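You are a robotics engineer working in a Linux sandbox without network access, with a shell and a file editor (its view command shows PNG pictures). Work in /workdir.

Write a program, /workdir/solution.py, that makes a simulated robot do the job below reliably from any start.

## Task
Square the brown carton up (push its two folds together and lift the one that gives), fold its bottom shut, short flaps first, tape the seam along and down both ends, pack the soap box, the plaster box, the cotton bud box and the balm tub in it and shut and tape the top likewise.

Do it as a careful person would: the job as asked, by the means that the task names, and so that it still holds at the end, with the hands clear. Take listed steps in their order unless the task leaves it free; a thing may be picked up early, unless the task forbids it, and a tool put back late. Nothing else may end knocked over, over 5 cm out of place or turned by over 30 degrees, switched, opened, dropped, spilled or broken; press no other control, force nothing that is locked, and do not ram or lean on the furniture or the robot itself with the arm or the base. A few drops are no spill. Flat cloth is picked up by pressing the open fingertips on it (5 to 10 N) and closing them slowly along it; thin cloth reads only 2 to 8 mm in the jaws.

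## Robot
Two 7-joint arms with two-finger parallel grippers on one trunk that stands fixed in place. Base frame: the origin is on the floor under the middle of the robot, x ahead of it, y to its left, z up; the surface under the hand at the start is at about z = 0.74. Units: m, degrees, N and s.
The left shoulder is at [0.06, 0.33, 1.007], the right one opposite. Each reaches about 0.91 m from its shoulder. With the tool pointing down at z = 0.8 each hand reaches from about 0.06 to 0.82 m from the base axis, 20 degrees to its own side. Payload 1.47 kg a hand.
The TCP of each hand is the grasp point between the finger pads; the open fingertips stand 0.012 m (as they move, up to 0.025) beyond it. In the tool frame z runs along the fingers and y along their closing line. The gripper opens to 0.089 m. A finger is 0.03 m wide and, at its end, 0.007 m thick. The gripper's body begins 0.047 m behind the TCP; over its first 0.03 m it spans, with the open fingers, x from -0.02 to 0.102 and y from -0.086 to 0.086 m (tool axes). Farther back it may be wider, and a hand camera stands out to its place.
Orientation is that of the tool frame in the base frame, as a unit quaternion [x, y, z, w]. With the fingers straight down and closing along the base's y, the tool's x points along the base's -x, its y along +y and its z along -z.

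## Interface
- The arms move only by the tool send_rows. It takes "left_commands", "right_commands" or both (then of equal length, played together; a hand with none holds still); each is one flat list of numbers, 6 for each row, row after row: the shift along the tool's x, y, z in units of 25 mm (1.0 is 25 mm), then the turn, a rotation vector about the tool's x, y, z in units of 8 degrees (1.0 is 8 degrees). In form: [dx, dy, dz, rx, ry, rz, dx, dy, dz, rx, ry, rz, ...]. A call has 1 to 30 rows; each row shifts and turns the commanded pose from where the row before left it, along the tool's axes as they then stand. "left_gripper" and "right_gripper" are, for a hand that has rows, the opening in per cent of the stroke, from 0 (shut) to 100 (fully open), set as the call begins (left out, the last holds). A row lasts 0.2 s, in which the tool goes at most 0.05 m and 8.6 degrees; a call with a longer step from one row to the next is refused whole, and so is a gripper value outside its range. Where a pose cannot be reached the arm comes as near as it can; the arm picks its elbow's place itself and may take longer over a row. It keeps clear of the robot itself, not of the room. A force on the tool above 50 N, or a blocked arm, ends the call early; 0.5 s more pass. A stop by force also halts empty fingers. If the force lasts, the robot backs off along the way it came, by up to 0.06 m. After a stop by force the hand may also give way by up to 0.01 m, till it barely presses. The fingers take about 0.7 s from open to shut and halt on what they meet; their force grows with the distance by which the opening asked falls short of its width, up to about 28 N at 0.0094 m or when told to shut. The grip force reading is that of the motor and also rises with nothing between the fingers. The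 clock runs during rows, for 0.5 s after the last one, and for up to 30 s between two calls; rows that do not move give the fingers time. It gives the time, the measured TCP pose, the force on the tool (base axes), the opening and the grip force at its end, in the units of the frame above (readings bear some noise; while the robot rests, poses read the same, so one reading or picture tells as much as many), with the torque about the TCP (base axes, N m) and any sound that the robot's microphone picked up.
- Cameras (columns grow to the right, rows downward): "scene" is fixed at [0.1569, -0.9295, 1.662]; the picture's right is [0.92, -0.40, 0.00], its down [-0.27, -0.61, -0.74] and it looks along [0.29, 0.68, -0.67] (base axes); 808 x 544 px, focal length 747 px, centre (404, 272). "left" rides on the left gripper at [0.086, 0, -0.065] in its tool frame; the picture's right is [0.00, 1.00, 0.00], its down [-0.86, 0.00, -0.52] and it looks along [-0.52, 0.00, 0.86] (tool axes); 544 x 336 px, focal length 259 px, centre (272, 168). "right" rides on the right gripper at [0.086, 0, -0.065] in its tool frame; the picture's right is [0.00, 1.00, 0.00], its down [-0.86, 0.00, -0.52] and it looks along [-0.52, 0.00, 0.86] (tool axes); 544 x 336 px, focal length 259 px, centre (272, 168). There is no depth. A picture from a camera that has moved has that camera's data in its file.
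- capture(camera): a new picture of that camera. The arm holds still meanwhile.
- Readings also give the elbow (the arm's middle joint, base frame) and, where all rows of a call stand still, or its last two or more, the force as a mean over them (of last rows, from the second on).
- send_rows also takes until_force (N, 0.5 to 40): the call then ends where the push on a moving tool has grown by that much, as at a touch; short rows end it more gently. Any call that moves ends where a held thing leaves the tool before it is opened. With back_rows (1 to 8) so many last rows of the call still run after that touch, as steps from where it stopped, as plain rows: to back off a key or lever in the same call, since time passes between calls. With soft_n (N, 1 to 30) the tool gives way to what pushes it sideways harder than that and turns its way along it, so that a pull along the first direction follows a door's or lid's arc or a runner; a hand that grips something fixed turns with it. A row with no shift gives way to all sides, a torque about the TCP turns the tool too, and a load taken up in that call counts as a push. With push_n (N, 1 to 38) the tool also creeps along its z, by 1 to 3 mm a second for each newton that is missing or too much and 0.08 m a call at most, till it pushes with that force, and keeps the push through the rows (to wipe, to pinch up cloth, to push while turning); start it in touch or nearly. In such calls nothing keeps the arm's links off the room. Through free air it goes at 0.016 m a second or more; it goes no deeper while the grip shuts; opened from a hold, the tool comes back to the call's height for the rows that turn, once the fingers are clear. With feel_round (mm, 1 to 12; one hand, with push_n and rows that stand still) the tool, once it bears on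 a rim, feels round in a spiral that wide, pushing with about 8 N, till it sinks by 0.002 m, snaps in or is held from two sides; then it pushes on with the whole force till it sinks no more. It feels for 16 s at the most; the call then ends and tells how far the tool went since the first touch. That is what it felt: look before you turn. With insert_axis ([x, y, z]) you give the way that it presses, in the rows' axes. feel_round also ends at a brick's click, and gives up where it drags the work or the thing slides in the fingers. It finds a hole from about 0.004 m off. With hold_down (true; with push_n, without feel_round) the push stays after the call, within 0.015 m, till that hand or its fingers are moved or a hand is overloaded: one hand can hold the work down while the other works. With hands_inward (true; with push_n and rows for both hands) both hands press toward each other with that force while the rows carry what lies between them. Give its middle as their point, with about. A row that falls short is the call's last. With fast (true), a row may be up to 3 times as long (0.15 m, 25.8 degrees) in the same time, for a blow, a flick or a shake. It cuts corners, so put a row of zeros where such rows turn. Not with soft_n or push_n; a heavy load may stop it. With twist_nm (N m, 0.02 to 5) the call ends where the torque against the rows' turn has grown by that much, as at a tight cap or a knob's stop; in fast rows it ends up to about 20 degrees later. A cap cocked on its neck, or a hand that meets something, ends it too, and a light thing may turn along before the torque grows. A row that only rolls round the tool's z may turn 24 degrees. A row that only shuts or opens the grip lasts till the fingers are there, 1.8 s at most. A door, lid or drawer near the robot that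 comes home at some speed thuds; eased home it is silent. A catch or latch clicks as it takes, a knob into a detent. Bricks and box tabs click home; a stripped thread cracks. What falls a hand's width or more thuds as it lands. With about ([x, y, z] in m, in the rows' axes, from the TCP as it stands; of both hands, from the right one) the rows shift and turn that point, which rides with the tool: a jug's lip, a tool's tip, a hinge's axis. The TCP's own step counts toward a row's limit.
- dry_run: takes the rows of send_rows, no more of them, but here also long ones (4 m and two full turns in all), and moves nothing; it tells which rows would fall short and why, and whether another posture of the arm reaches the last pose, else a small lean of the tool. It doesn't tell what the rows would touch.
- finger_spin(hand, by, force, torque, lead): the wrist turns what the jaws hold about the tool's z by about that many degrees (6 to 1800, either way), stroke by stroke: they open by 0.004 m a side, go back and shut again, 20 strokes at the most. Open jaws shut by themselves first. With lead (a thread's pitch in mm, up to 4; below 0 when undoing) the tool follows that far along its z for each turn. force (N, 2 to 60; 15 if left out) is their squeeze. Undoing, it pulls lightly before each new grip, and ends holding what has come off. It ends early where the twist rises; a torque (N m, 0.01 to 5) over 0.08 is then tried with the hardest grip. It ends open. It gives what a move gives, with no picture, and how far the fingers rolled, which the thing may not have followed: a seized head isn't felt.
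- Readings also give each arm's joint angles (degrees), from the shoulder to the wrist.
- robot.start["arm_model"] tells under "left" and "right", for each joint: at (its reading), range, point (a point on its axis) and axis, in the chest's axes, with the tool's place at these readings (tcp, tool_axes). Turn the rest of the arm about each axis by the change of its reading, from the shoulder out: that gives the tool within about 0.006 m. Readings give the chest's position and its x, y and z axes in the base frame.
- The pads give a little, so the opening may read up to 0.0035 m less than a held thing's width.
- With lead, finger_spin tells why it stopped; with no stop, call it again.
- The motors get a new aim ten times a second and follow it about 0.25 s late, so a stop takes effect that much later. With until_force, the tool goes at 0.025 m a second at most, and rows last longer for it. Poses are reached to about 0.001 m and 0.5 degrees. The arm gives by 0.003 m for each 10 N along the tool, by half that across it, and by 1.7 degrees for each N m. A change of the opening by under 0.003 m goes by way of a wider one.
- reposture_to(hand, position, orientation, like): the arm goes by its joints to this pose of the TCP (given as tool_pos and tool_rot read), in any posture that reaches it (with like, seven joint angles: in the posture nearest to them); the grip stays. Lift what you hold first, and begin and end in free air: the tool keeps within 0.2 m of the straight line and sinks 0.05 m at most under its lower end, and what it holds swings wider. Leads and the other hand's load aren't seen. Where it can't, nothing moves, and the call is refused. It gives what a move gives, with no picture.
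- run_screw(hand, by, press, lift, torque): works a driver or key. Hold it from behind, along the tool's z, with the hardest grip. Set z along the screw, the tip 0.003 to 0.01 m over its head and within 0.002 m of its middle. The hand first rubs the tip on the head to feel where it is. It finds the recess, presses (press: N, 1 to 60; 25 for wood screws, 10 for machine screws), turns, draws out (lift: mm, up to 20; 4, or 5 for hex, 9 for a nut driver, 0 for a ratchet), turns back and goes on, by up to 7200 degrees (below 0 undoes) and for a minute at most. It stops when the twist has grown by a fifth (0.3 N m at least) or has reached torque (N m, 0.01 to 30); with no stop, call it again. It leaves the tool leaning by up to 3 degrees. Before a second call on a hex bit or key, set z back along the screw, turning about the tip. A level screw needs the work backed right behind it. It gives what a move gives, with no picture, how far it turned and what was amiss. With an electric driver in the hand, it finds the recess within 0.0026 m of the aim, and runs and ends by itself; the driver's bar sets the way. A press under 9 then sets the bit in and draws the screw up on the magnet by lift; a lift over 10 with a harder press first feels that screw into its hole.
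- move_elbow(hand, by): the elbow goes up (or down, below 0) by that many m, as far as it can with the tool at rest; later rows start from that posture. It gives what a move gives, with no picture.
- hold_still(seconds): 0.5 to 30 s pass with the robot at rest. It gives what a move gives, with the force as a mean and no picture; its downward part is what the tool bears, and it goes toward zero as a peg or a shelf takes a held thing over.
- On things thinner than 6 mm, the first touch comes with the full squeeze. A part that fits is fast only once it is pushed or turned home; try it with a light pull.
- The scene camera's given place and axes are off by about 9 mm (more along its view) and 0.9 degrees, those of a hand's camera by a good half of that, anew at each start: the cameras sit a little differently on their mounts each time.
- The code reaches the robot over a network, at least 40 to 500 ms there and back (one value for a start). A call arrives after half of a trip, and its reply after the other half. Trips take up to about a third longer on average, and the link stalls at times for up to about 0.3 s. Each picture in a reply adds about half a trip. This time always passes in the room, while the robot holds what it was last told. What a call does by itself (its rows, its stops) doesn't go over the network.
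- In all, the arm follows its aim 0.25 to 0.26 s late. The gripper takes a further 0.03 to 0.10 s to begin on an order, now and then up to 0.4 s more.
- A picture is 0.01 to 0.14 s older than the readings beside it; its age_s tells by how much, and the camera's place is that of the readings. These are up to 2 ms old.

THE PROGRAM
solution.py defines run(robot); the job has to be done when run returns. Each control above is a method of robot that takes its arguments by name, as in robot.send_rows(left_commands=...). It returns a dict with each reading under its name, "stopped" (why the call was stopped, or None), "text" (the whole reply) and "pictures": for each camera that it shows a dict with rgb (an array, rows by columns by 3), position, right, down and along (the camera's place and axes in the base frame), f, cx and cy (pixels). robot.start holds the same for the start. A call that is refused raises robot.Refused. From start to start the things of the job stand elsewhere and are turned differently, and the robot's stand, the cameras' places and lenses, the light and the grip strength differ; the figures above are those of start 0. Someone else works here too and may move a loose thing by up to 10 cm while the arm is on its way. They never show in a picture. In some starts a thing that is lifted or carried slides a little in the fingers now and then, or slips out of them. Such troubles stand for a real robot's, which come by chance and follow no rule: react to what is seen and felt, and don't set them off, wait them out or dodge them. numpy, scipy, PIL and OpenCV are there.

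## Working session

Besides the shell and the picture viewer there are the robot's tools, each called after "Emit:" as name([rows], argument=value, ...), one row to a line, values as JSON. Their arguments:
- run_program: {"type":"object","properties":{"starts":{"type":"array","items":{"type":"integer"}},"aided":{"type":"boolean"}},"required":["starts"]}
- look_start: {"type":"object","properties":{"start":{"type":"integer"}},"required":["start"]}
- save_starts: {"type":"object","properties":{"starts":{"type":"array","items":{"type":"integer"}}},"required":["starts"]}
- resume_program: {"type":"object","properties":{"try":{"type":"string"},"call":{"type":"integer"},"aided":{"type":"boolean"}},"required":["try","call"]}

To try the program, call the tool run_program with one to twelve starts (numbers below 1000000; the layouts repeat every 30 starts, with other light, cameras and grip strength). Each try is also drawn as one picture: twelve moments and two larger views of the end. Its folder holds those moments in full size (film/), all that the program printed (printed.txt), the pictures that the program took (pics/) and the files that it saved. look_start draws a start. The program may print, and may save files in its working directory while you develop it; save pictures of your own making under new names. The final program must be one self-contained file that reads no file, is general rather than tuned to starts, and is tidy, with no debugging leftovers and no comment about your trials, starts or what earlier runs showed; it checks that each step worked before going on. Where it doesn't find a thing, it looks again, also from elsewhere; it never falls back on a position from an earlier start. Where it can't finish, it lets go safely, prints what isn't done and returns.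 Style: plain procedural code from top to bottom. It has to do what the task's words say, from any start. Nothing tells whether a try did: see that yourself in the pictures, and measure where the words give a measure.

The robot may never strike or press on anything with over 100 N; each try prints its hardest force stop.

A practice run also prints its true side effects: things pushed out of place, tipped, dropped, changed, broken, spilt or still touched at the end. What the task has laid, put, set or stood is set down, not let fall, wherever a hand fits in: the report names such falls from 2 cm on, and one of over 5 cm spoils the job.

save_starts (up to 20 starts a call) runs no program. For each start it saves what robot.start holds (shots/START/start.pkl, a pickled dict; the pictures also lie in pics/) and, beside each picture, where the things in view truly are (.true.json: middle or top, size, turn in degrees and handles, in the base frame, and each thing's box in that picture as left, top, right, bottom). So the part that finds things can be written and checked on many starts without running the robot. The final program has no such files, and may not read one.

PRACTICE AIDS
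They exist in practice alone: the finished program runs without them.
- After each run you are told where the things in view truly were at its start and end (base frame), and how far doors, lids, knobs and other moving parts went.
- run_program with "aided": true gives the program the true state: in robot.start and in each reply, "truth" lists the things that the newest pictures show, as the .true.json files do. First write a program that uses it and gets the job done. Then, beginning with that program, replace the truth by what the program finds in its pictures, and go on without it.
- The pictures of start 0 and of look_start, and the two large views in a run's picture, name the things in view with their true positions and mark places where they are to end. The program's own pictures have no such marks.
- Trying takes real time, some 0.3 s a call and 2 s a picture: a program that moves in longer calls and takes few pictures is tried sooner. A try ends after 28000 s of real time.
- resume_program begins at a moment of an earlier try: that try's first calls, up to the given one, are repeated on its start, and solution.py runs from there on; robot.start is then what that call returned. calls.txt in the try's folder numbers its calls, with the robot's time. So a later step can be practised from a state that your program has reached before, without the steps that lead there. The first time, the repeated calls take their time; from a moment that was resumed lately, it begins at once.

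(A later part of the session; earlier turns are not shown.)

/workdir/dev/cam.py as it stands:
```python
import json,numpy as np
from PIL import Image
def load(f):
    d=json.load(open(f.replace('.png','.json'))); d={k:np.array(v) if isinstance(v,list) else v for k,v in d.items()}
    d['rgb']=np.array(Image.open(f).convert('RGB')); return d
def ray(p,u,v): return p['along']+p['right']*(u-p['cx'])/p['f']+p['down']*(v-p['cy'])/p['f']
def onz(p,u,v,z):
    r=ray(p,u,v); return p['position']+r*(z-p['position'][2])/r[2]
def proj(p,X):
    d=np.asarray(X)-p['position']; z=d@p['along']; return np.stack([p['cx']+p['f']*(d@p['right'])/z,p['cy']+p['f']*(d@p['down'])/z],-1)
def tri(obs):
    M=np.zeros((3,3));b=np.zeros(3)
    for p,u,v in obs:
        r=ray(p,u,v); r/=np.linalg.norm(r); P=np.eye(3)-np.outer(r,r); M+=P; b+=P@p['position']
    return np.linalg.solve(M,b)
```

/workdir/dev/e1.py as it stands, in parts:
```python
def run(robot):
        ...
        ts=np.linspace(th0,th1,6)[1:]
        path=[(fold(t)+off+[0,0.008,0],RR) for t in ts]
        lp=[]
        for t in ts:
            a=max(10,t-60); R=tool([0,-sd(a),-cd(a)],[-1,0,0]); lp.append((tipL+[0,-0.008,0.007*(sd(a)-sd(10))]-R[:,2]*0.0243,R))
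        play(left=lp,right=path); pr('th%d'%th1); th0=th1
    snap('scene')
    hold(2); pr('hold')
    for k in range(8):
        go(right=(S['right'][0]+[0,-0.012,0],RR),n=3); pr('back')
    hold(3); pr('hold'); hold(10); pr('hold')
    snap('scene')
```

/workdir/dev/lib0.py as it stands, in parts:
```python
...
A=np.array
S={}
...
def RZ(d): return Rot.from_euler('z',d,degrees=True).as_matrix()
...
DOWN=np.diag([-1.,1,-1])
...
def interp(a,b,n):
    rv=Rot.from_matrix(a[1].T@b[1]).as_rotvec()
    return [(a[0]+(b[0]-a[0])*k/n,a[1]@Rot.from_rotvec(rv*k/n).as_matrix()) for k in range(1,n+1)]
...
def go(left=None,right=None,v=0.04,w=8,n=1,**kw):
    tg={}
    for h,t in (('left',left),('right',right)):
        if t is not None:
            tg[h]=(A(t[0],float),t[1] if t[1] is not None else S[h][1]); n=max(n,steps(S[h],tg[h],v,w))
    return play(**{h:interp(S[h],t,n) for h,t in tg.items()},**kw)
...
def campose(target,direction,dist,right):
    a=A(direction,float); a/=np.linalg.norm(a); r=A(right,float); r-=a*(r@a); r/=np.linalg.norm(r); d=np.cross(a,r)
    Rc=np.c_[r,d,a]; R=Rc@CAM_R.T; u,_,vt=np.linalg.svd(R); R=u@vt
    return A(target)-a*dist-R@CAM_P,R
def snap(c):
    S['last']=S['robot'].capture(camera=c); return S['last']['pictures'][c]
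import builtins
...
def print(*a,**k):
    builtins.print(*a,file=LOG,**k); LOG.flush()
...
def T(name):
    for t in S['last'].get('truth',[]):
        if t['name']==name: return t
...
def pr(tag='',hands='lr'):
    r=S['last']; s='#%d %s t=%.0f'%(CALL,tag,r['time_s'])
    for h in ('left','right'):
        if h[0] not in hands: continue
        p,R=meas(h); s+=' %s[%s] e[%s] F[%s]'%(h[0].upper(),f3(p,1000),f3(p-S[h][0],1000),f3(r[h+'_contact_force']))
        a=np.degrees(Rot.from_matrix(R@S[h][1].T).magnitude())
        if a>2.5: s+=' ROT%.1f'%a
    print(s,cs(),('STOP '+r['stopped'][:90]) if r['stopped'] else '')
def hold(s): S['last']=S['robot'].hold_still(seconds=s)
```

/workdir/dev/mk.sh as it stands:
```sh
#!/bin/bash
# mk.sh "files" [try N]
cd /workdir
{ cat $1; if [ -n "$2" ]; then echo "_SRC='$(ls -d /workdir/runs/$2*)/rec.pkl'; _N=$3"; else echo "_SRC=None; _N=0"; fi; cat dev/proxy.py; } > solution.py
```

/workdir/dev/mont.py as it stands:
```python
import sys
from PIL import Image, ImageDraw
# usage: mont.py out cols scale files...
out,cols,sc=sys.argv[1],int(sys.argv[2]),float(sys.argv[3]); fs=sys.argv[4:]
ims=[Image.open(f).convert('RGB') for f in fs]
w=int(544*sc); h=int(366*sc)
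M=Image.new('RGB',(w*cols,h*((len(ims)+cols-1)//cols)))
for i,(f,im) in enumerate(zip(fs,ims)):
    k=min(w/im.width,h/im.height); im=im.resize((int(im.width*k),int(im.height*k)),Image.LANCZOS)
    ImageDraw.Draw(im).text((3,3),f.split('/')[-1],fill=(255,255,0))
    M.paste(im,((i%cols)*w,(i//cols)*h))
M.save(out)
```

```bash
cd /workdir; cat runs/008*/log.txt; python3 dev/mont.py tmp/a.png 3 1.1 $(ls runs/008*/pics/*_scene.png | tail -3)
```

```text
#2 down t=8 L[570,125,767] e[-1,1,1] F[-0,0,-1] R[570,-288,766] e[-1,1,-1] F[-1,0,-0] C[0.571,-0.005,0.742] y-90 t0 W2.0 
#3 in t=10 L[572,114,766] e[1,5,-0] F[-0,5,1] R[572,-278,765] e[2,-5,-1] F[-0,-6,2] C[0.572,-0.005,0.742] y-90 t0 W2.0 
#4 in t=11 L[573,114,766] e[2,8,-0] F[-2,10,2] R[572,-278,765] e[2,-7,-1] F[0,-11,1] C[0.573,-0.005,0.742] y-90 t0 W2.0 
#5 in t=12 L[573,114,766] e[2,10,-0] F[-1,13,3] R[572,-277,766] e[1,-10,-1] F[0,-13,1] C[0.573,-0.005,0.742] y-90 t0 W2.0 
#6 in t=13 L[573,113,766] e[2,13,0] F[-2,16,2] R[573,-277,766] e[2,-13,-1] F[-0,-15,2] C[0.573,-0.005,0.742] y-90 t0 W2.0 
#7 in t=14 L[574,113,766] e[3,16,0] F[-0,18,3] R[574,-277,766] e[3,-15,-1] F[2,-19,2] C[0.574,-0.005,0.742] y-90 t0 W2.0 
#8 in t=15 L[575,113,766] e[4,19,0] F[-2,22,4] R[574,-276,766] e[3,-18,-1] F[-1,-24,2] C[0.575,-0.005,0.742] y-90 t0 W2.0 
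#9 in t=16 L[576,113,766] e[5,22,0] F[-0,24,4] R[574,-276,766] e[3,-21,-1] F[0,-26,3] C[0.575,-0.005,0.742] y-90 t0 W2.0 
#10 in t=18 L[576,113,766] e[5,24,0] F[-1,29,4] R[575,-276,766] e[4,-24,-0] F[-1,-30,3] C[0.575,-0.004,0.742] y-90 t0 W2.0 
#11 in t=19 L[576,112,766] e[5,27,0] F[-2,32,6] R[575,-276,766] e[4,-27,-0] F[-1,-34,2] C[0.576,-0.004,0.742] y-90 t0 W2.0 
#12 up t=20 L[576,112,766] e[5,27,0] F[-3,32,7] R[576,-276,767] e[5,-27,-2] F[1,-34,-1] C[0.576,-0.004,0.742] y-90 t0 W2.4 
#13 up t=21 L[576,112,766] e[5,27,0] F[-3,33,7] R[575,-276,771] e[4,-27,-1] F[-0,-34,1] C[0.576,-0.004,0.742] y-90 t0 W4.0 
#14 up t=22 L[576,112,767] e[5,27,1] F[-3,33,6] R[576,-275,775] e[5,-27,-1] F[-1,-34,1] C[0.576,-0.004,0.742] y-90 t0 W5.3 
```

View /workdir/tmp/a.png

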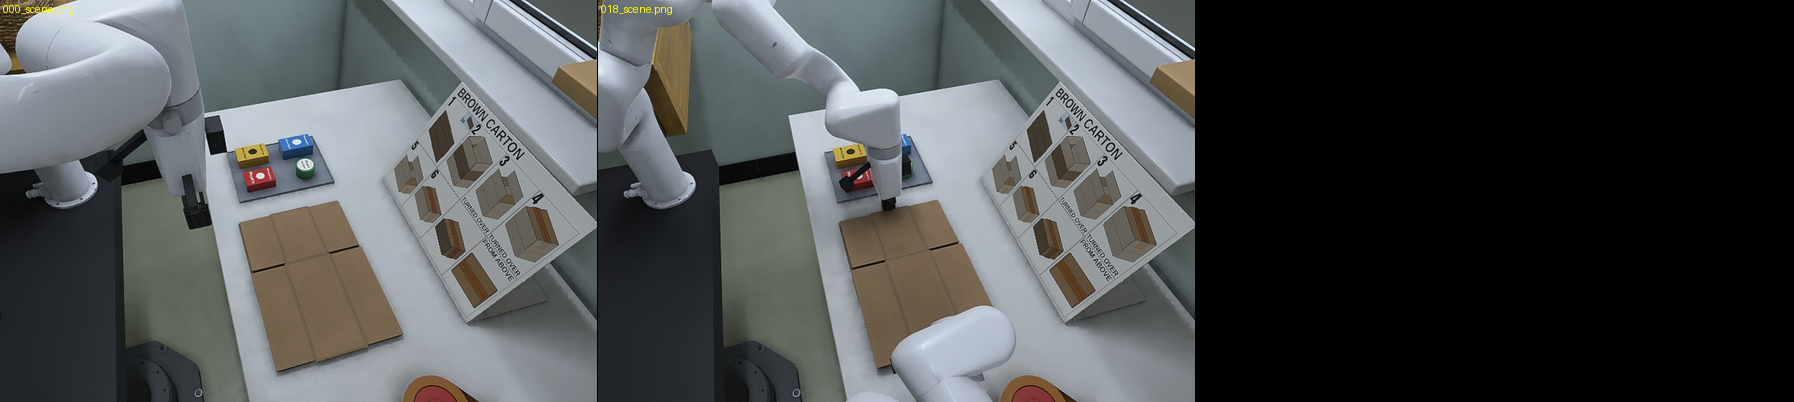

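```bash
cd /workdir; python3 - <<'E'
s=open('/workdir/dev/lib0.py').read()
s=s.replace("S['last']=S['robot'].capture(camera=c); return","S['last']={**S['last'],**S['robot'].capture(camera=c)}; return")
open('/workdir/dev/lib0.py','w').write(s)
E
dev/mk.sh "dev/lib0.py dev/e1.py" 008 15
```

```text
(no output)
```

Emit:
resume_program(try="008_start5", call=15, aided=true)

```text
start 5: the program ran to its end; ended at 65 s after 20 calls; force stops 0; side effects: carton back is still touched; picture: runs/009_start5/film.png
truly, at the start (base frame, m): brown carton middle [0.571, -0.005, 0.742], turned -90.0 degrees; soap box middle [0.524, 0.305, 0.761], turned -90.0 degrees; brown carton inside top [0.526, -0.005, 0.818], turned -90.0 degrees; plaster box middle [0.524, 0.215, 0.759], turned -90.0 degrees; cotton bud box middle [0.646, 0.305, 0.763], turned -90.0 degrees; balm tub middle [0.646, 0.215, 0.762], turned -90.0 degrees; brown carton back bottom flap middle [0.482, -0.155, 0.751], turned to 0.0 degrees (shut 90.0, open 0.0); brown carton right bottom flap middle [0.486, -0.19, 0.744], turned to -0.0 degrees (shut 90.0, open 0.0); brown carton front bottom flap middle [0.482, -0.005, 0.742], turned to 0.0 degrees (shut 90.0, open 0.0); brown carton left bottom flap middle [0.486, 0.03, 0.748], turned to 0.0 degrees (shut 90.0, open 0.0); brown carton back wall middle [0.571, -0.155, 0.751], turned to 178.0 degrees (shut 90.0, open 0.0); brown carton right wall middle [0.571, -0.19, 0.744], turned to 2.0 degrees (shut 90.0, open 0.0); goods board middle [0.586, 0.26, 0.744], turned -90.0 degrees; brown carton left wall middle [0.571, 0.03, 0.748], turned to 2.0 degrees (shut 90.0, open 0.0); brown carton back top flap middle [0.66, -0.155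, 0.751], turned to 0.0 degrees (shut 90.0, open 0.0); brown carton right top flap middle [0.656, -0.19, 0.744], turned to -0.0 degrees (shut 90.0, open 0.0)
truly, at the end (base frame, m): brown carton middle [0.579, -0.046, 0.742], turned -89.0 degrees; soap box middle [0.524, 0.305, 0.761], turned -90.0 degrees; brown carton inside top [0.535, -0.047, 0.818], turned -89.0 degrees; plaster box middle [0.524, 0.215, 0.759], turned -90.0 degrees; cotton bud box middle [0.646, 0.305, 0.763], turned -90.0 degrees; balm tub middle [0.646, 0.215, 0.762], turned -90.0 degrees; brown carton left wall middle [0.578, 0.044, 0.816], turned to 73.1 degrees (shut 90.0, open 0.0); brown carton right wall middle [0.582, -0.18, 0.815], turned to 73.1 degrees (shut 90.0, open 0.0); brown carton back wall middle [0.58, -0.09, 0.889], turned to 106.9 degrees (shut 90.0, open 0.0); brown carton left top flap middle [0.662, 0.045, 0.816], turned to 0.0 degrees (shut 90.0, open 0.0); brown carton left bottom flap middle [0.493, 0.042, 0.816], turned to 0.0 degrees (shut 90.0, open 0.0); brown carton right bottom flap middle [0.497, -0.181, 0.815], turned to 0.0 degrees (shut 90.0, open 0.0); brown carton right top flap middle [0.667, -0.178, 0.815], turned to -0.0 degrees (shut 90.0, open 0.0); brown carton back bottom flap middle [0.491, -0.091, 0.889], turned to 0.0 degrees (shut 90.0, open 0.0); brown carton back top flap middle [0.669, -0.088, 0.889], turned to 0.0 degrees (shut 90.0, open 0.0); goods board middle [0.586, 0.26, 0.744], turned -90.0 degrees
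truly, parts that move: brown carton back bottom flap turns from 90 (shut) to 0 (open) degrees: 0 at the start, 0 to 0 on the way, 0 at the end; brown carton right bottom flap turns from 90 (shut) to 0 (open) degrees: -0 at the start, -0 to -0 on the way, 0 at the end; brown carton front bottom flap turns from 90 (shut) to 0 (open) degrees: 0 at the start, 0 to 0.1 on the way, 0.1 at the end; brown carton left bottom flap turns from 90 (shut) to 0 (open) degrees: 0 at the start, 0 to 0 on the way, 0 at the end; brown carton back wall turns from 90 (shut) to 0 (open) degrees: 178 at the start, 54.6 to 178 on the way, 106.9 at the end; brown carton right wall turns from 90 (shut) to 0 (open) degrees: 2 at the start, 2 to 114.6 on the way, 73.1 at the end; brown carton left wall turns from 90 (shut) to 0 (open) degrees: 2 at the start, 2 to 125.4 on the way, 73.1 at the end; brown carton back top flap turns from 90 (shut) to 0 (open) degrees: 0 at the start, 0 to 0 on the way, 0 at the end
```

```bash
cd /workdir; ls runs; tail -n +14 runs/009*/log.txt; tail -3 runs/009*/calls.txt; python3 dev/mont.py tmp/a.png 2 1.3 $(ls runs/009*/pics/*_scene.png | tail -2)
```

```text
003_start0
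004_start0
005_start0
006_start5
007_start5
008_start5
009_start5
[ 0.0048 -0.0107  0.0177]
#16 ease t=25 L[578,114,767] e[2,10,0] F[0,14,2] R[577,-274,786] e[1,-9,-1] F[0,-12,0] C[0.578,-0.004,0.742] y-90 t0 G[0.642,-0.423,0.769] y8 t0 W10.0 
#17 th30 t=26 L[579,115,767] e[2,10,-0] F[-0,14,2] R[578,-257,838] e[3,-9,2] F[-1,-12,5] C[0.578,-0.005,0.742] y-90 t0 G[0.642,-0.423,0.769] y8 t0 W30.9 
#18 th45 t=28 L[579,116,767] e[2,12,0] F[-1,16,3] R[578,-233,870] e[2,-9,3] F[-0,-11,8] C[0.579,-0.005,0.742] y-90 t0 G[0.642,-0.423,0.769] y8 t0 W46.4 
#19 th60 t=30 L[579,115,768] e[2,10,1] F[-0,14,3] R[579,-198,895] e[3,-5,5] F[-0,-10,9] C[0.579,-0.01,0.742] y-90 t0 G[0.642,-0.423,0.769] y8 t0 W65.1 
#20 th75 t=32 L[576,107,767] e[0,0,-0] F[1,2,0] R[575,-160,905] e[-0,-3,-0] F[-0,-3,-0] C[0.576,-0.061,0.742] y-90 t0 G[0.642,-0.423,0.769] y8 t0 W101.3 
#21 th90 t=34 L[578,113,766] e[1,1,0] F[0,2,-1] R[575,-120,910] e[-1,-2,-1] F[-0,-4,1] C[0.576,-0.062,0.759] y-90 t1 G[0.642,-0.423,0.769] y8 t0 W117.9 
#22 th100 t=36 L[578,115,766] e[1,-1,1] F[0,2,-1] R[575,-94,909] e[-0,-2,0] F[-1,-3,0] C[0.579,-0.055,0.761] y-90 t2 W125.4 
#24 hold t=39 L[578,115,765] e[1,-1,1] F[-0,-0,-1] R[575,-92,910] e[-1,-0,1] F[0,-0,2] C[0.578,-0.047,0.743] y-89 t1 W113.0 
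#25 back t=40 L[578,115,766] e[1,-1,1] F[0,0,1] R[575,-101,912] e[-1,3,4] F[0,2,7] C[0.578,-0.048,0.742] y-89 t0 W108.7 
#26 back t=41 L[577,115,766] e[1,-1,1] F[-1,0,0] R[576,-112,916] e[0,4,7] F[-3,2,12] C[0.578,-0.048,0.742] y-89 t0 W104.7 
#27 back t=43 L[577,115,766] e[1,-1,1] F[-1,0,-0] R[576,-125,918] e[0,3,10] F[-2,2,13] C[0.578,-0.048,0.742] y-89 t0 W99.5 
#28 back t=44 L[577,115,766] e[1,-1,1] F[-1,-0,0] R[577,-138,920] e[1,2,11] F[-5,0,17] C[0.579,-0.048,0.742] y-89 t0 W94.6 
#29 back t=46 L[577,115,766] e[1,-1,1] F[-0,0,0] R[577,-149,920] e[1,2,12] F[-4,-0,17] C[0.579,-0.048,0.742] y-89 t0 W90.3 
#30 back t=47 L[577,115,766] e[1,-1,1] F[1,-2,-0] R[577,-164,920] e[2,0,11] F[-4,-1,18] C[0.579,-0.048,0.742] y-89 t0 W84.8 
#31 back t=48 L[577,115,766] e[1,-1,1] F[-0,0,-0] R[578,-177,918] e[2,-2,9] F[-2,-4,16] C[0.579,-0.048,0.742] y-89 t0 W79.4 
#32 back t=50 L[577,115,766] e[1,-1,1] F[-1,0,1] R[578,-191,915] e[2,-4,6] F[-1,-5,11] C[0.579,-0.048,0.742] y-89 t0 W73.9 
#33 hold t=53 L[577,115,766] e[1,-1,1] F[-1,1,-0] R[578,-191,915] e[2,-4,6] F[0,-4,13] C[0.579,-0.047,0.742] y-89 t0 W73.7 
#34 hold t=64 L[577,115,766] e[1,-1,1] F[0,0,1] R[578,-191,914] e[2,-4,6] F[-2,-4,12] C[0.579,-0.046,0.742] y-89 t0 W73.1 
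33 53.3 s hold_still
34 64.1 s hold_still
35 64.3 s capture
```

View /workdir/tmp/a.png

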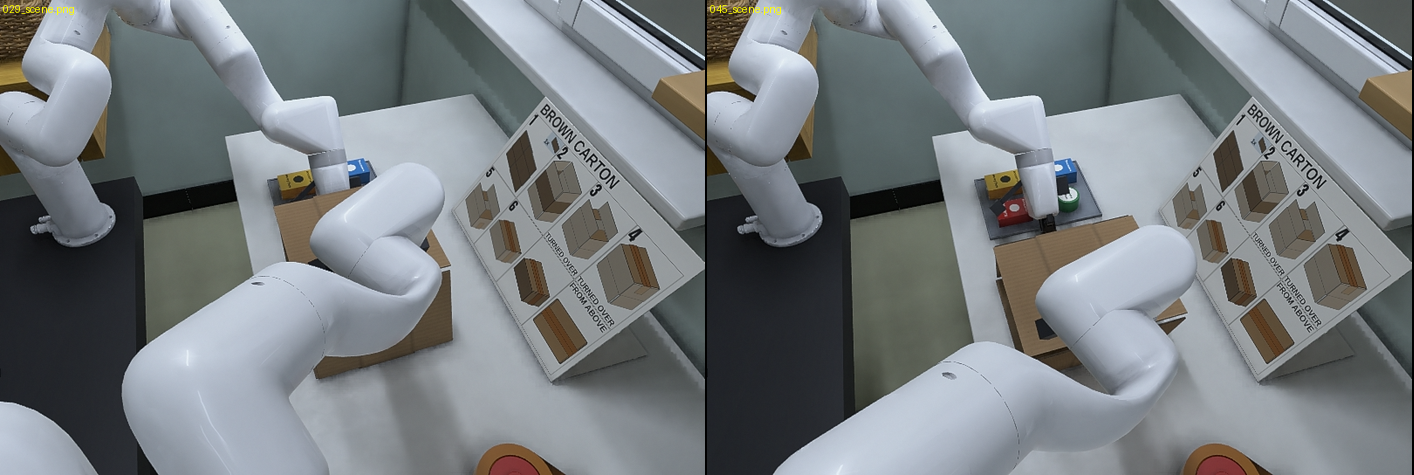

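```bash
cd /workdir; python3 - <<'E'
s=open('/workdir/dev/e1.py').read()
s=s[:s.index("    for k in range(8):\n        go(right=(S['right'][0]+[0,-0.012")]+'''
    go(right=(S['right'][0]+[0,-0.02,0.06],RR),n=4); pr('off')
    hold(3); pr('hold'); hold(10); pr('hold'); hold(30); pr('hold')
    go(left=(S['left'][0]+[0,0.03,0.06],None),right=([0.45,-0.15,1.1],DOWN))
    go(left=([0.45,0.25,1.1],DOWN),rg=100,right=([0.45,-0.15,1.1],DOWN),lg=100); pr('up')
    P=A([0.45,-0.1,1.15]); 
    t=campose(P,[0,-1,-0.0],0.26,[1,0,0]); t=campose(P,[0,-1,0],0.26,[-1,0,0]); print(t)
    t=campose(P,[0,-1,0],0.26,[1,0,0]); print(t)
    S['last']=robot.reposture_to(hand='left',position=list(t[0]),orientation=list(Rot.from_matrix(t[1]).as_quat())); S['left']=t; pr('look')
    for g in (100,0):
        for a in (0,90):
            go(right=([0.45,-0.1,1.08],DOWN@RZ(a)),rg=g,n=6); pr('r'); snap('left')
'''
open('/workdir/dev/e1.py','w').write(s)
E
dev/mk.sh "dev/lib0.py dev/e1.py" 009 24
```

```text
(no output)
```

Emit:
resume_program(try="009_start5", call=24, aided=true)

```text
start 5: the program ran to its end; ended at 110 s after 15 calls; force stops 0; side effects: none; picture: runs/010_start5/film.png
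truly, at the start (base frame, m): brown carton middle [0.571, -0.005, 0.742], turned -90.0 degrees; soap box middle [0.524, 0.305, 0.761], turned -90.0 degrees; brown carton inside top [0.526, -0.005, 0.818], turned -90.0 degrees; plaster box middle [0.524, 0.215, 0.759], turned -90.0 degrees; cotton bud box middle [0.646, 0.305, 0.763], turned -90.0 degrees; balm tub middle [0.646, 0.215, 0.762], turned -90.0 degrees; brown carton back bottom flap middle [0.482, -0.155, 0.751], turned to 0.0 degrees (shut 90.0, open 0.0); brown carton right bottom flap middle [0.486, -0.19, 0.744], turned to -0.0 degrees (shut 90.0, open 0.0); brown carton front bottom flap middle [0.482, -0.005, 0.742], turned to 0.0 degrees (shut 90.0, open 0.0); brown carton left bottom flap middle [0.486, 0.03, 0.748], turned to 0.0 degrees (shut 90.0, open 0.0); brown carton back wall middle [0.571, -0.155, 0.751], turned to 178.0 degrees (shut 90.0, open 0.0); brown carton right wall middle [0.571, -0.19, 0.744], turned to 2.0 degrees (shut 90.0, open 0.0); goods board middle [0.586, 0.26, 0.744], turned -90.0 degrees; brown carton left wall middle [0.571, 0.03, 0.748], turned to 2.0 degrees (shut 90.0, open 0.0); brown carton back top flap middle [0.66, -0.155, 0.751], turned to 0.0 degrees (shut 90.0, open 0.0); brown carton right top flap middle [0.656, -0.19, 0.744], turned to -0.0 degrees (shut 90.0, open 0.0)
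truly, at the end (base frame, m): brown carton middle [0.578, -0.047, 0.742], turned -89.0 degrees; plaster box middle [0.524, 0.215, 0.759], turned -90.0 degrees; cotton bud box middle [0.646, 0.305, 0.763], turned -90.0 degrees; balm tub middle [0.646, 0.215, 0.762], turned -90.0 degrees; brown carton back bottom flap middle [0.49, -0.112, 0.882], turned to 0.0 degrees (shut 90.0, open 0.0); brown carton back wall middle [0.579, -0.11, 0.882], turned to 114.9 degrees (shut 90.0, open 0.0); brown carton right bottom flap middle [0.495, -0.192, 0.811], turned to 0.0 degrees (shut 90.0, open 0.0); brown carton back top flap middle [0.668, -0.109, 0.882], turned to 0.0 degrees (shut 90.0, open 0.0); brown carton left bottom flap middle [0.492, 0.031, 0.813], turned to 0.0 degrees (shut 90.0, open 0.0); brown carton right wall middle [0.58, -0.191, 0.811], turned to 65.1 degrees (shut 90.0, open 0.0); brown carton front bottom flap middle [0.489, -0.049, 0.742], turned to 0.5 degrees (shut 90.0, open 0.0); brown carton right top flap middle [0.665, -0.189, 0.811], turned to -0.0 degrees (shut 90.0, open 0.0); brown carton left top flap middle [0.662, 0.034, 0.813], turned to 0.0 degrees (shut 90.0, open 0.0); brown carton front top flap middle [0.667, -0.046, 0.742], turned to 0.1 degrees (shut 90.0, open 0.0)
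truly, parts that move: brown carton back bottom flap turns from 90 (shut) to 0 (open) degrees: 0 at the start, 0 to 0 on the way, 0 at the end; brown carton right bottom flap turns from 90 (shut) to 0 (open) degrees: -0 at the start, -0 to -0 on the way, 0 at the end; brown carton front bottom flap turns from 90 (shut) to 0 (open) degrees: 0 at the start, 0 to 0.5 on the way, 0.5 at the end; brown carton left bottom flap turns from 90 (shut) to 0 (open) degrees: 0 at the start, 0 to 0 on the way, 0 at the end; brown carton back wall turns from 90 (shut) to 0 (open) degrees: 178 at the start, 54.6 to 178 on the way, 114.9 at the end; brown carton right wall turns from 90 (shut) to 0 (open) degrees: 2 at the start, 2 to 125.4 on the way, 65.1 at the end; brown carton left wall turns from 90 (shut) to 0 (open) degrees: 2 at the start, 2 to 125.4 on the way, 65.1 at the end; brown carton back top flap turns from 90 (shut) to 0 (open) degrees: 0 at the start, 0 to 0 on the way, 0 at the end
```

```bash
cd /workdir; tail -n +22 runs/010*/log.txt; python3 dev/mont.py tmp/a.png 2 1.6 $(ls runs/010*/pics/*_left.png | tail -4)
```

```text
#24 hold t=39 L[578,115,765] e[1,-1,1] F[-0,-0,-1] R[575,-92,910] e[-1,-0,1] F[0,-0,2] C[0.578,-0.047,0.743] y-89 t1 W113.0 
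#25 off t=40 L[578,115,766] e[1,-1,1] F[-0,-0,-1] R[574,-113,970] e[-2,-1,1] F[0,-1,0] C[0.578,-0.047,0.742] y-89 t0 W65.3 
#26 hold t=44 L[578,115,766] e[1,-1,1] F[0,-0,-0] R[574,-112,969] e[-2,-1,1] F[-0,0,0] C[0.578,-0.047,0.742] y-89 t0 W65.1 
#27 hold t=55 L[578,115,766] e[1,-1,1] F[-0,-0,0] R[574,-112,969] e[-2,-1,1] F[0,0,-0] C[0.578,-0.047,0.742] y-89 t0 W65.1 
#28 hold t=86 L[578,115,766] e[1,-1,1] F[0,-0,-0] R[574,-112,969] e[-2,-1,1] F[0,-1,0] C[0.578,-0.047,0.742] y-89 t0 W65.1 
#30 up t=90 L[453,252,1100] e[3,3,-0] F[0,1,1] R[452,-153,1098] e[2,-3,-2] F[0,-0,-0] C[0.578,-0.047,0.742] y-89 t0 W65.1 
(array([0.45  , 0.0599, 1.1099]), array([[ 0.    , -1.    , -0.    ],
       [ 0.5163,  0.    , -0.8564],
       [ 0.8564,  0.    ,  0.5163]]))
(array([0.45  , 0.0599, 1.1901]), array([[ 0.    ,  1.    , -0.    ],
       [ 0.5163, -0.    , -0.8564],
       [-0.8564,  0.    , -0.5163]]))
#31 look t=96 L[450,60,1190] e[-0,0,-0] F[0,1,0] R[452,-153,1098] e[2,-3,-2] F[0,0,-0] C[0.578,-0.047,0.742] y-89 t0 W65.1 
#32 r t=98 L[450,60,1190] e[-0,0,-0] F[0,0,-1] R[451,-102,1079] e[1,-2,-1] F[-0,-0,0] C[0.578,-0.047,0.742] y-89 t0 W65.1 
#34 r t=102 L[450,60,1190] e[-0,0,-0] F[0,-0,-0] R[450,-101,1080] e[-1,-1,0] F[0,0,0]  W65.1 
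#36 r t=106 L[450,60,1190] e[-0,0,0] F[-0,-1,0] R[451,-101,1079] e[1,-1,-1] F[1,-1,-0]  W65.1 
#38 r t=109 L[450,60,1190] e[-0,0,0] F[0,-0,-0] R[450,-101,1079] e[-0,-1,-1] F[0,-0,0]  W65.1 
```

View /workdir/tmp/a.png

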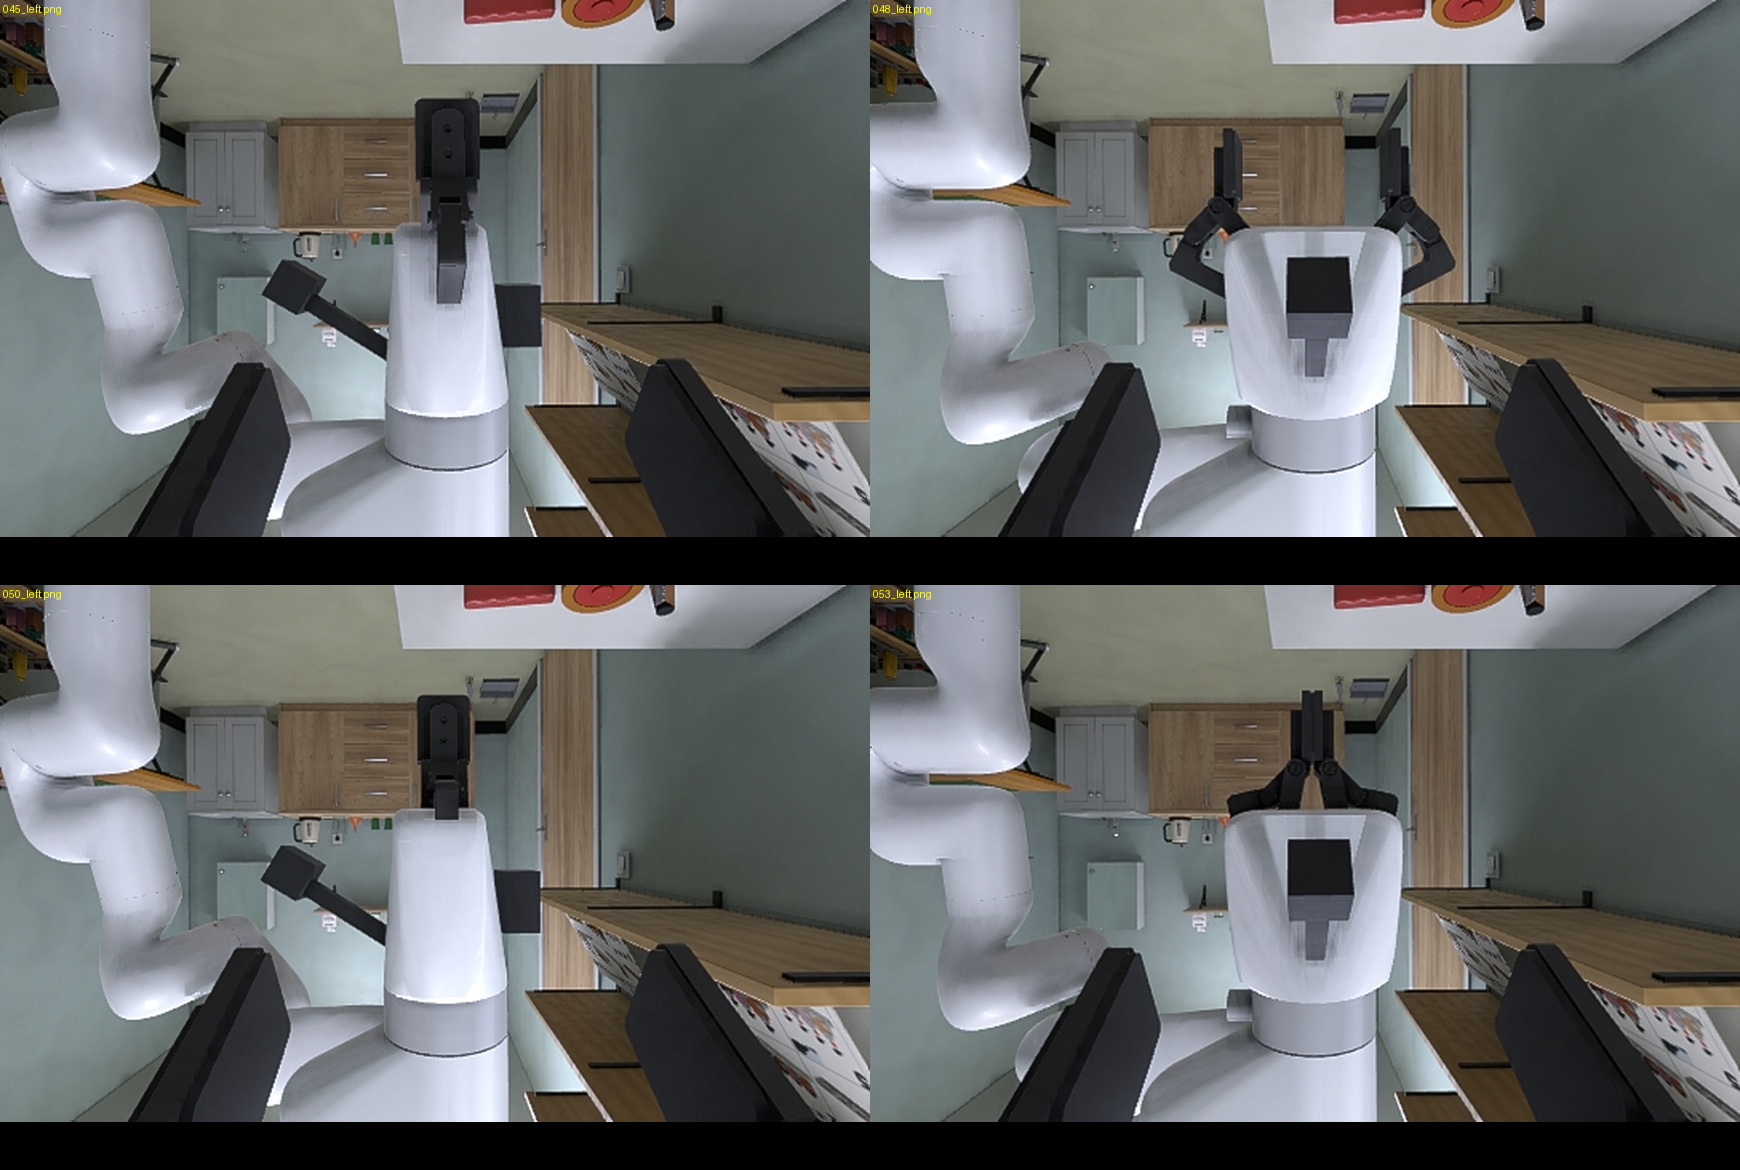

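```bash
cd /workdir
python3 - <<'E'
import sys; sys.path.insert(0,'dev')
from cam import *
import cv2
# orthophotos of the gun at the heights of its parts
def ortho(p,z,x0,x1,y0,y1,res):
    X,Y=np.meshgrid(np.arange(x0,x1,res),np.arange(y1,y0,-res))
    c,s=np.cos(np.radians(-4)),np.sin(np.radians(-4))
    P=np.stack([0.455+c*X-s*Y,-0.399+s*X+c*Y,np.full_like(X,z)],-1); uv=proj(p,P).astype(np.float32)
    im=cv2.remap(p['rgb'],uv[...,0]-.5,uv[...,1]-.5,cv2.INTER_CUBIC)
    for g in np.arange(np.ceil(x0*100),x1*100):
        u=int((g/100-x0)/res); cv2.line(im,(u,0),(u,8),(255,255,0)); cv2.putText(im,'%d'%g,(u-6,20),0,0.35,(255,255,0))
    for g in np.arange(np.ceil(y0*100),y1*100):
        v=int((y1-g/100)/res); cv2.line(im,(0,v),(8,v),(255,255,0)); cv2.putText(im,'%d'%g,(10,v+4),0,0.35,(255,255,0))
    return im
a=ortho(load('runs/003_start0/pics/002_right.png'),0.792,-0.17,0.17,-0.08,0.08,0.00025)
b=np.hstack([ortho(load('runs/004_start0/pics/%s_right.png'%k),0.7945,0.09,0.175,-0.08,-0.0,0.00025*.75)[:420,:453] for k in('006','015','020')])
Image.fromarray(np.vstack([a[:,:1359],b])).save('tmp/a.png')
E
```

```text
(no output)
```

View /workdir/tmp/a.png

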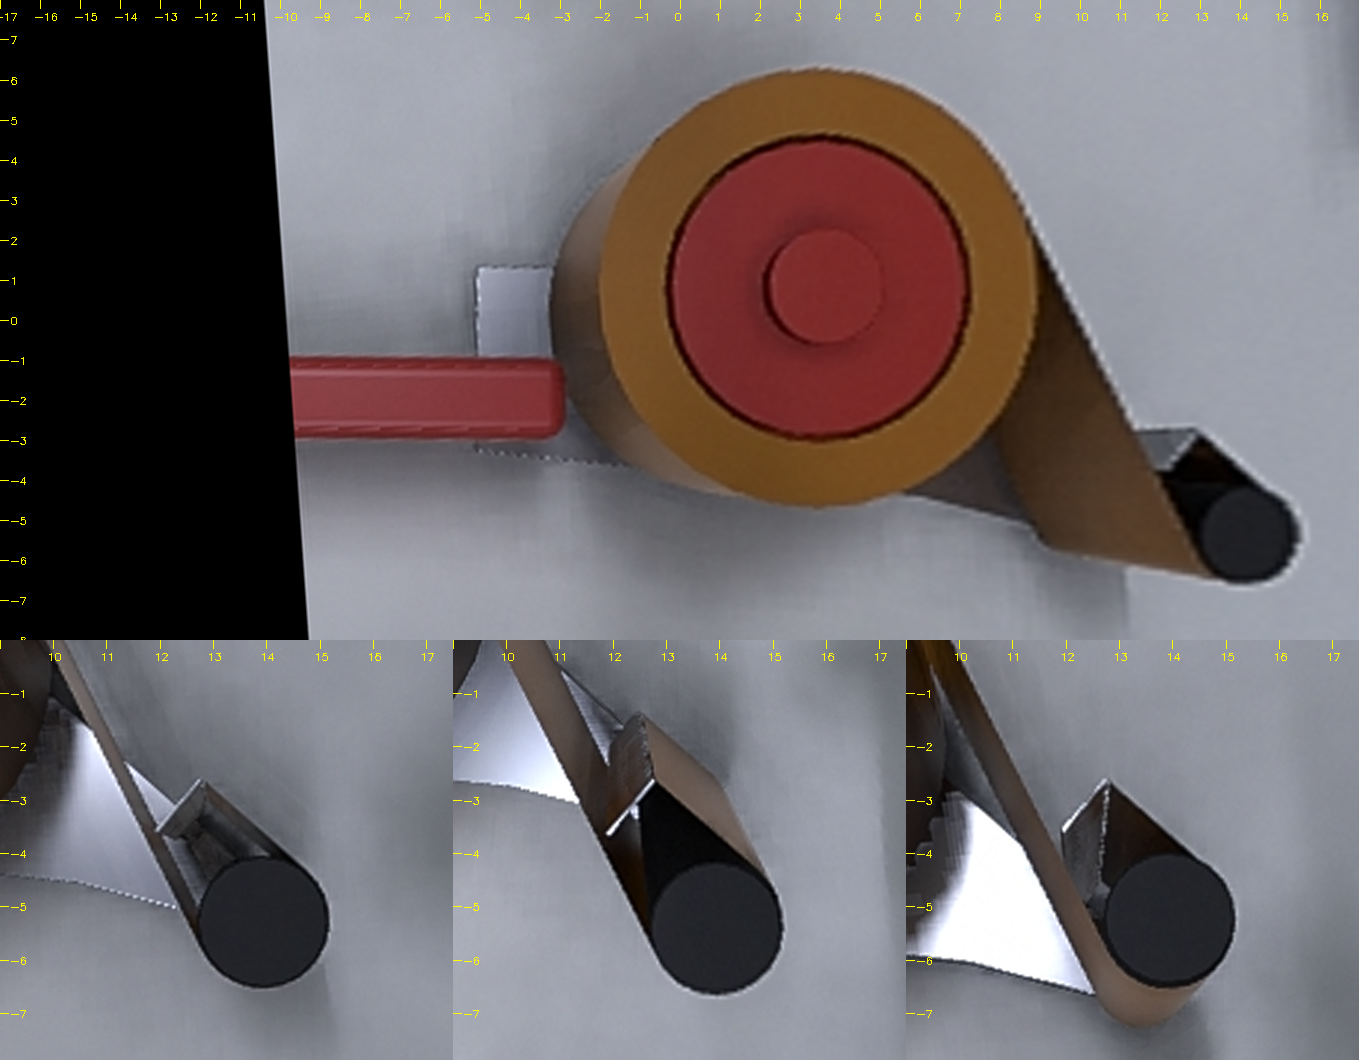

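```bash
cd /workdir
cat > dev/kin.py <<'E'
import numpy as np, pickle, cv2
from scipy.spatial.transform import Rotation as Rot
from PIL import Image
np.set_printoptions(precision=3, suppress=True, linewidth=170)
A=np.array
_d=pickle.load(open('/workdir/shots/0/start.pkl','rb')); AM=_d['arm_model']; CH=A([0,0,1.007])
def rotm(ax,a):
    x,y,z=ax; K=A([[0,-z,y],[z,0,-x],[-y,x,0]]); return np.eye(3)+np.sin(a)*K+(1-np.cos(a))*K@K
def fk(h,q,full=False):
    m=AM[h]; R=np.eye(3); t=np.zeros(3); P=[];Ax=[];Fr=[]
    for i in range(7):
        ax=A(m['axis'][i]); ax=ax/np.linalg.norm(ax); p=A(m['point'][i])+CH
        P.append(R@p+t); Ax.append(R@ax)
        Ri=rotm(ax,np.radians(q[i]-m['at'][i])); t=t+R@(p-Ri@p); R=R@Ri; Fr.append((R,t))
    tcp=R@(A(m['tcp'])+CH)+t; Rt=R@A(m['tool_axes']).T
    return (tcp,Rt,A(P),A(Ax)) if full else (tcp,Rt)
LIM=A(AM['left']['range'])
def ik(h,pose,q,it=60,null=0.0,qn=None):
    q=A(q,float)
    for k in range(it):
        p,R,P,Ax=fk(h,q,True)
        e=np.r_[pose[0]-p,0.3*Rot.from_matrix(pose[1]@R.T).as_rotvec()]
        if np.linalg.norm(e)<2e-4 and (k>8 or not null): break
        J=np.vstack([np.cross(Ax,p-P).T,0.3*Ax.T])
        Jp=J.T@np.linalg.inv(J@J.T+1e-4*np.eye(6)); dq=Jp@e
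        if null and k<8:
            mid=LIM.mean(1) if qn is None else qn; u=(q-mid)/(LIM[:,1]-LIM[:,0])*2
            dq+=(np.eye(7)-Jp@J)@(-null*u**3)
        dq*=min(1,0.3/np.abs(dq).max()); q=np.clip(q+np.degrees(dq),LIM[:,0]+3,LIM[:,1]-3)
    return q,np.linalg.norm(e)
def sols(h,pose,n=30,seed=0):
    rs=np.random.RandomState(seed); out=[]
    for i in range(n):
        q0=A([rs.uniform(-30,60),rs.uniform(-30,50),rs.uniform(-40,40),rs.uniform(50,140),rs.uniform(-170,170),rs.uniform(-60,150),rs.uniform(-170,170)])
        q,e=ik(h,pose,q0,100,0.3)
        if e<1e-3: out.append(q)
    return out
def box_pts(lo,hi,s=0.012):
    g=[np.linspace(a,b,max(2,int(np.ceil((b-a)/s))+1)) for a,b in zip(lo,hi)]
    X=np.stack(np.meshgrid(*g,indexing='ij'),-1).reshape(-1,3)
    return X[((X==A(lo))|(X==A(hi))).any(1)]
def tipz(w): return float(np.interp(w,[0,.0127,.036,.0623,.089],[.0243,.0251,.0246,.0208,.0123]))
def hand_boxes(w):
    t=tipz(w); B=[]
    for s in (-1,1):
        a,b=sorted((s*w/2,s*(w/2+.007))); B.append(('tip',[-.015,a,t-.045],[.015,b,t]))
        a,b=sorted((s*w/2,s*(w/2+.0125))); B.append(('finger',[-.009,a,t-.052],[.009,b,t-.012]))
        a,b=sorted((s*(w/2+.002),s*(w/2+.03))); B.append(('knuckle',[-.008,a,-.047-w*.1],[.008,b,t-.054]))
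        k=.052+w/.089*.034; a,b=sorted((s*.03,s*k)); B.append(('knuckle',[-.007,a,-.047-w*.4],[.007,b,-.042-w*.12]))
    B+=[('body',[-.025,-.051,-.08],[.025,.051,-.047]),('body',[-.033,-.051,-.125],[.033,.051,-.08]),('body',[-.038,-.045,-.18],[.038,.045,-.125]),
        ('box',[-.06,-.018,-.127],[-.03,.018,-.086]),('cam',[.077,-.014,-.104],[.114,.014,-.068]),('cam',[.035,-.006,-.135],[.08,.006,-.098])]
    return B
def hand_pts(pose,w):
    B=hand_boxes(w); P=[box_pts(lo,hi) for _,lo,hi in B]
    return np.vstack(P)@pose[1].T+pose[0], sum([[b[0]]*len(p) for b,p in zip(B,P)],[])
def arm_spheres(h,q):
    p,R,P,Ax=fk(h,q,True); S=[]
    def seg(a,b,r0,r1,n=5):
        for t in np.linspace(0,1,n): S.append(np.r_[a+(b-a)*t,r0+(r1-r0)*t])
    seg(P[0]-[0,0,.25],P[0],.063,.065); seg(P[0],P[2],.068,.058); seg(P[2],P[3],.06,.065,2)
    d=Ax[4]*np.sign(Ax[4]@(P[4]-P[3])); k=P[4]-d*0.3425
    seg(P[3],k+d*.09,.062,.055,4); seg(k+d*.09,P[4],.052,.052,7)
    w=P[6]-R[:,2]*0.097; seg(P[4],w,.052,.045,3); seg(w,P[6],.045,.04,4)
    return A(S)
def box_dist(X,c,R,half):
    L=np.abs((X-c)@R)-half; return np.linalg.norm(np.maximum(L,0),axis=1)+np.minimum(L.max(1),0)
# ---- drawing: items are ('box',c,R,half,colour) or ('sph',c,r,colour)
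def hand_items(pose,w,col=(200,200,210)):
    return [('box',pose[0]+pose[1]@((A(lo)+hi)/2),pose[1],(A(hi)-lo)/2,col if n=='body' else (60,60,60)) for n,lo,hi in hand_boxes(w)]
def arm_items(h,q,w):
    col=(200,210,240) if h=='left' else (240,210,200)
    return [('sph',s[:3],s[3],col) for s in arm_spheres(h,q)]+hand_items(fk(h,q),w,col)
def gun_items(c,R):
    it=[('box',c+R@[-.094,-.019,0],R,A([.06,.01,.015]),(200,40,40))]
    for (x,y,r,col) in ((.0345,.008,.0545,(200,130,40)),(.1415,-.0505,.012,(30,30,30))):
        for a in (0,30,60):
            it.append(('box',c+R@[x,y,0],R@rotm([0,0,1],np.radians(a)),A([r*.966,r*.26,.026]),col)); it.append(('box',c+R@[x,y,0],R@rotm([0,0,1],np.radians(a+90)),A([r*.966,r*.26,.026]),col))
    it.append(('box',c+R@[.126,-.029,0],R@rotm([0,0,1],.8),A([.006,.001,.026]),(250,250,250))); return it
def render(items,view,up,centre,span,W=520):
    v=A(view,float); v/=np.linalg.norm(v); r=np.cross(v,up); r/=np.linalg.norm(r); d=np.cross(v,r); M=np.c_[r,d,v]; k=W/span
    Z=np.full((W,W),9.); I=np.full((W,W,3),255,np.uint8); U,V=np.meshgrid((np.arange(W)-W/2)/k,(np.arange(W)-W/2)/k)
    for it in items:
        c=(it[1]-centre)@M; rad=it[2] if it[0]=='sph' else np.linalg.norm(it[3])
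        sl=(slice(max(0,int((c[1]-rad)*k+W/2)),max(0,int((c[1]+rad)*k+W/2)+1)),slice(max(0,int((c[0]-rad)*k+W/2)),max(0,int((c[0]+rad)*k+W/2)+1)))
        u=U[sl]-c[0]; w=V[sl]-c[1]
        if u.size==0: continue
        if it[0]=='sph':
            s=rad**2-u*u-w*w; hit=s>0; z=-np.sqrt(np.maximum(s,0)); sh=.5+.5*(-z/rad)
        else:
            Rb=M.T@it[2]; o=u[...,None]*Rb[0]+w[...,None]*Rb[1]; dr=Rb[2]+1e-9
            t1=(-it[3]-o)/dr; t2=(it[3]-o)/dr; tn=np.minimum(t1,t2); z=tn.max(-1); hit=z<np.maximum(t1,t2).min(-1)
            sh=(.55+.45*np.abs(A([.3,.5,.81])@Rb))[tn.argmax(-1)]
        z=z+c[2]; m=hit&(z<Z[sl]); Z[sl][m]=z[m]; I[sl][m]=(sh[m][:,None]*A(it[-1])).astype(np.uint8)
    return I
def views(items,centre,span=0.9,W=420):
    return np.hstack([render(items,v,u,A(centre),span,W) for v,u in (([0,0,-1],[1,0,0]),([-1,0,-.02],[0,0,1]),([0,1,-.02],[0,0,1]),([-1,.5,-.7],[0,0,1]))])
def tool(z,x):
    z=A(z,float); z/=np.linalg.norm(z); x=A(x,float); x-=z*(x@z); x/=np.linalg.norm(x); return np.c_[x,np.cross(z,x),z]
def RZ(d): return rotm([0,0,1],np.radians(d))
def RY(d): return rotm([0,1,0],np.radians(d))
def RX(d): return rotm([1,0,0],np.radians(d))
DOWN=np.diag([-1.,1,-1])
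def sd(d): return np.sin(np.radians(d))
def cd(d): return np.cos(np.radians(d))
E
cd dev; python3 - <<'E'
from kin import *
print(fk('right',[21.8, 44.4, 10.2, 87.7, -9.6, 48.7, -144.6]))
for p in ([0.571,-0.2,0.96],[0.571,0.05,0.96],[0.45,-0.2,1.05],[0.45,0.1,1.05]):
    print(p)
    s=sols('right',(A(p),tool([1,0,0],[0,0,1])),20)
    for q in sorted(s,key=lambda q:q[4])[::3]: print('   ',q.round(),fk('right',q,True)[2][3])
E
```

```text
(array([ 0.602, -0.019,  0.765]), array([[-1.   , -0.002,  0.002],
       [-0.002,  1.   , -0.001],
       [-0.002, -0.001, -1.   ]]))
[0.571, -0.2, 0.96]
    [ 115.   94.  -83.  141. -170.   26.  -92.] [-0.017 -0.044  0.98 ]
    [ 97.  88. -78. 153.  15. -57.  81.] [ 0.077 -0.033  1.006]
    [ 72.  46. -48. 148.  30. -75.  29.] [ 0.169 -0.118  1.185]
[0.571, 0.05, 0.96]
    [ 109.   97.  -90.   94. -172.  -15.  -91.] [ 0.014 -0.038  0.97 ]
    [117.  96. -89. 126. -11.  -9. 107.] [-0.026 -0.047  0.974]
    [ 34.  56.  30.  99.  46. -89. -38.] [ 0.266 -0.158  1.135]
    [ 54.  50.   4. 101.  59. -77. -26.] [ 0.207 -0.118  1.155]
    [-19.  96.  85. 126. 172. 107.  90.] [ 0.352 -0.376  0.97 ]
[0.45, -0.2, 1.05]
    [ 147.   75. -109.  157. -172.   13. -122.] [-0.148 -0.139  1.101]
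    [ -18.  -55.   50.  162. -146.   22. -172.] [-0.138 -0.223  1.202]
    [  33.  -40.   -1.  169. -135.   48.  146.] [-0.065 -0.411  1.265]
    [-49. -20.  92. 170.  43. -70.   9.] [ 0.032 -0.218  1.281]
    [ 24.   2.  20. 168.  45. -83.  -8.] [ 0.108 -0.289  1.298]
    [-35. -84.  79. 157. 172.  13. -94.] [-0.148 -0.12   1.045]
[0.45, 0.1, 1.05]
    [ 123.   87.  -96.   94. -172.  -29. -103.] [-0.058 -0.057  1.026]
    [ 108.   13.  -42.  123. -100.   68.  137.] [ 0.06  -0.219  1.283]
    [ -44. -110.   84.  125.   63.   21.   39.] [-0.103 -0.1    0.91 ]
    [ 67.  38.   8. 103.  74. -83. -39.] [ 0.14  -0.123  1.205]
    [ -2.  97.  97. 131. 172. 128.  78.] [ 0.353 -0.287  0.98 ]
```

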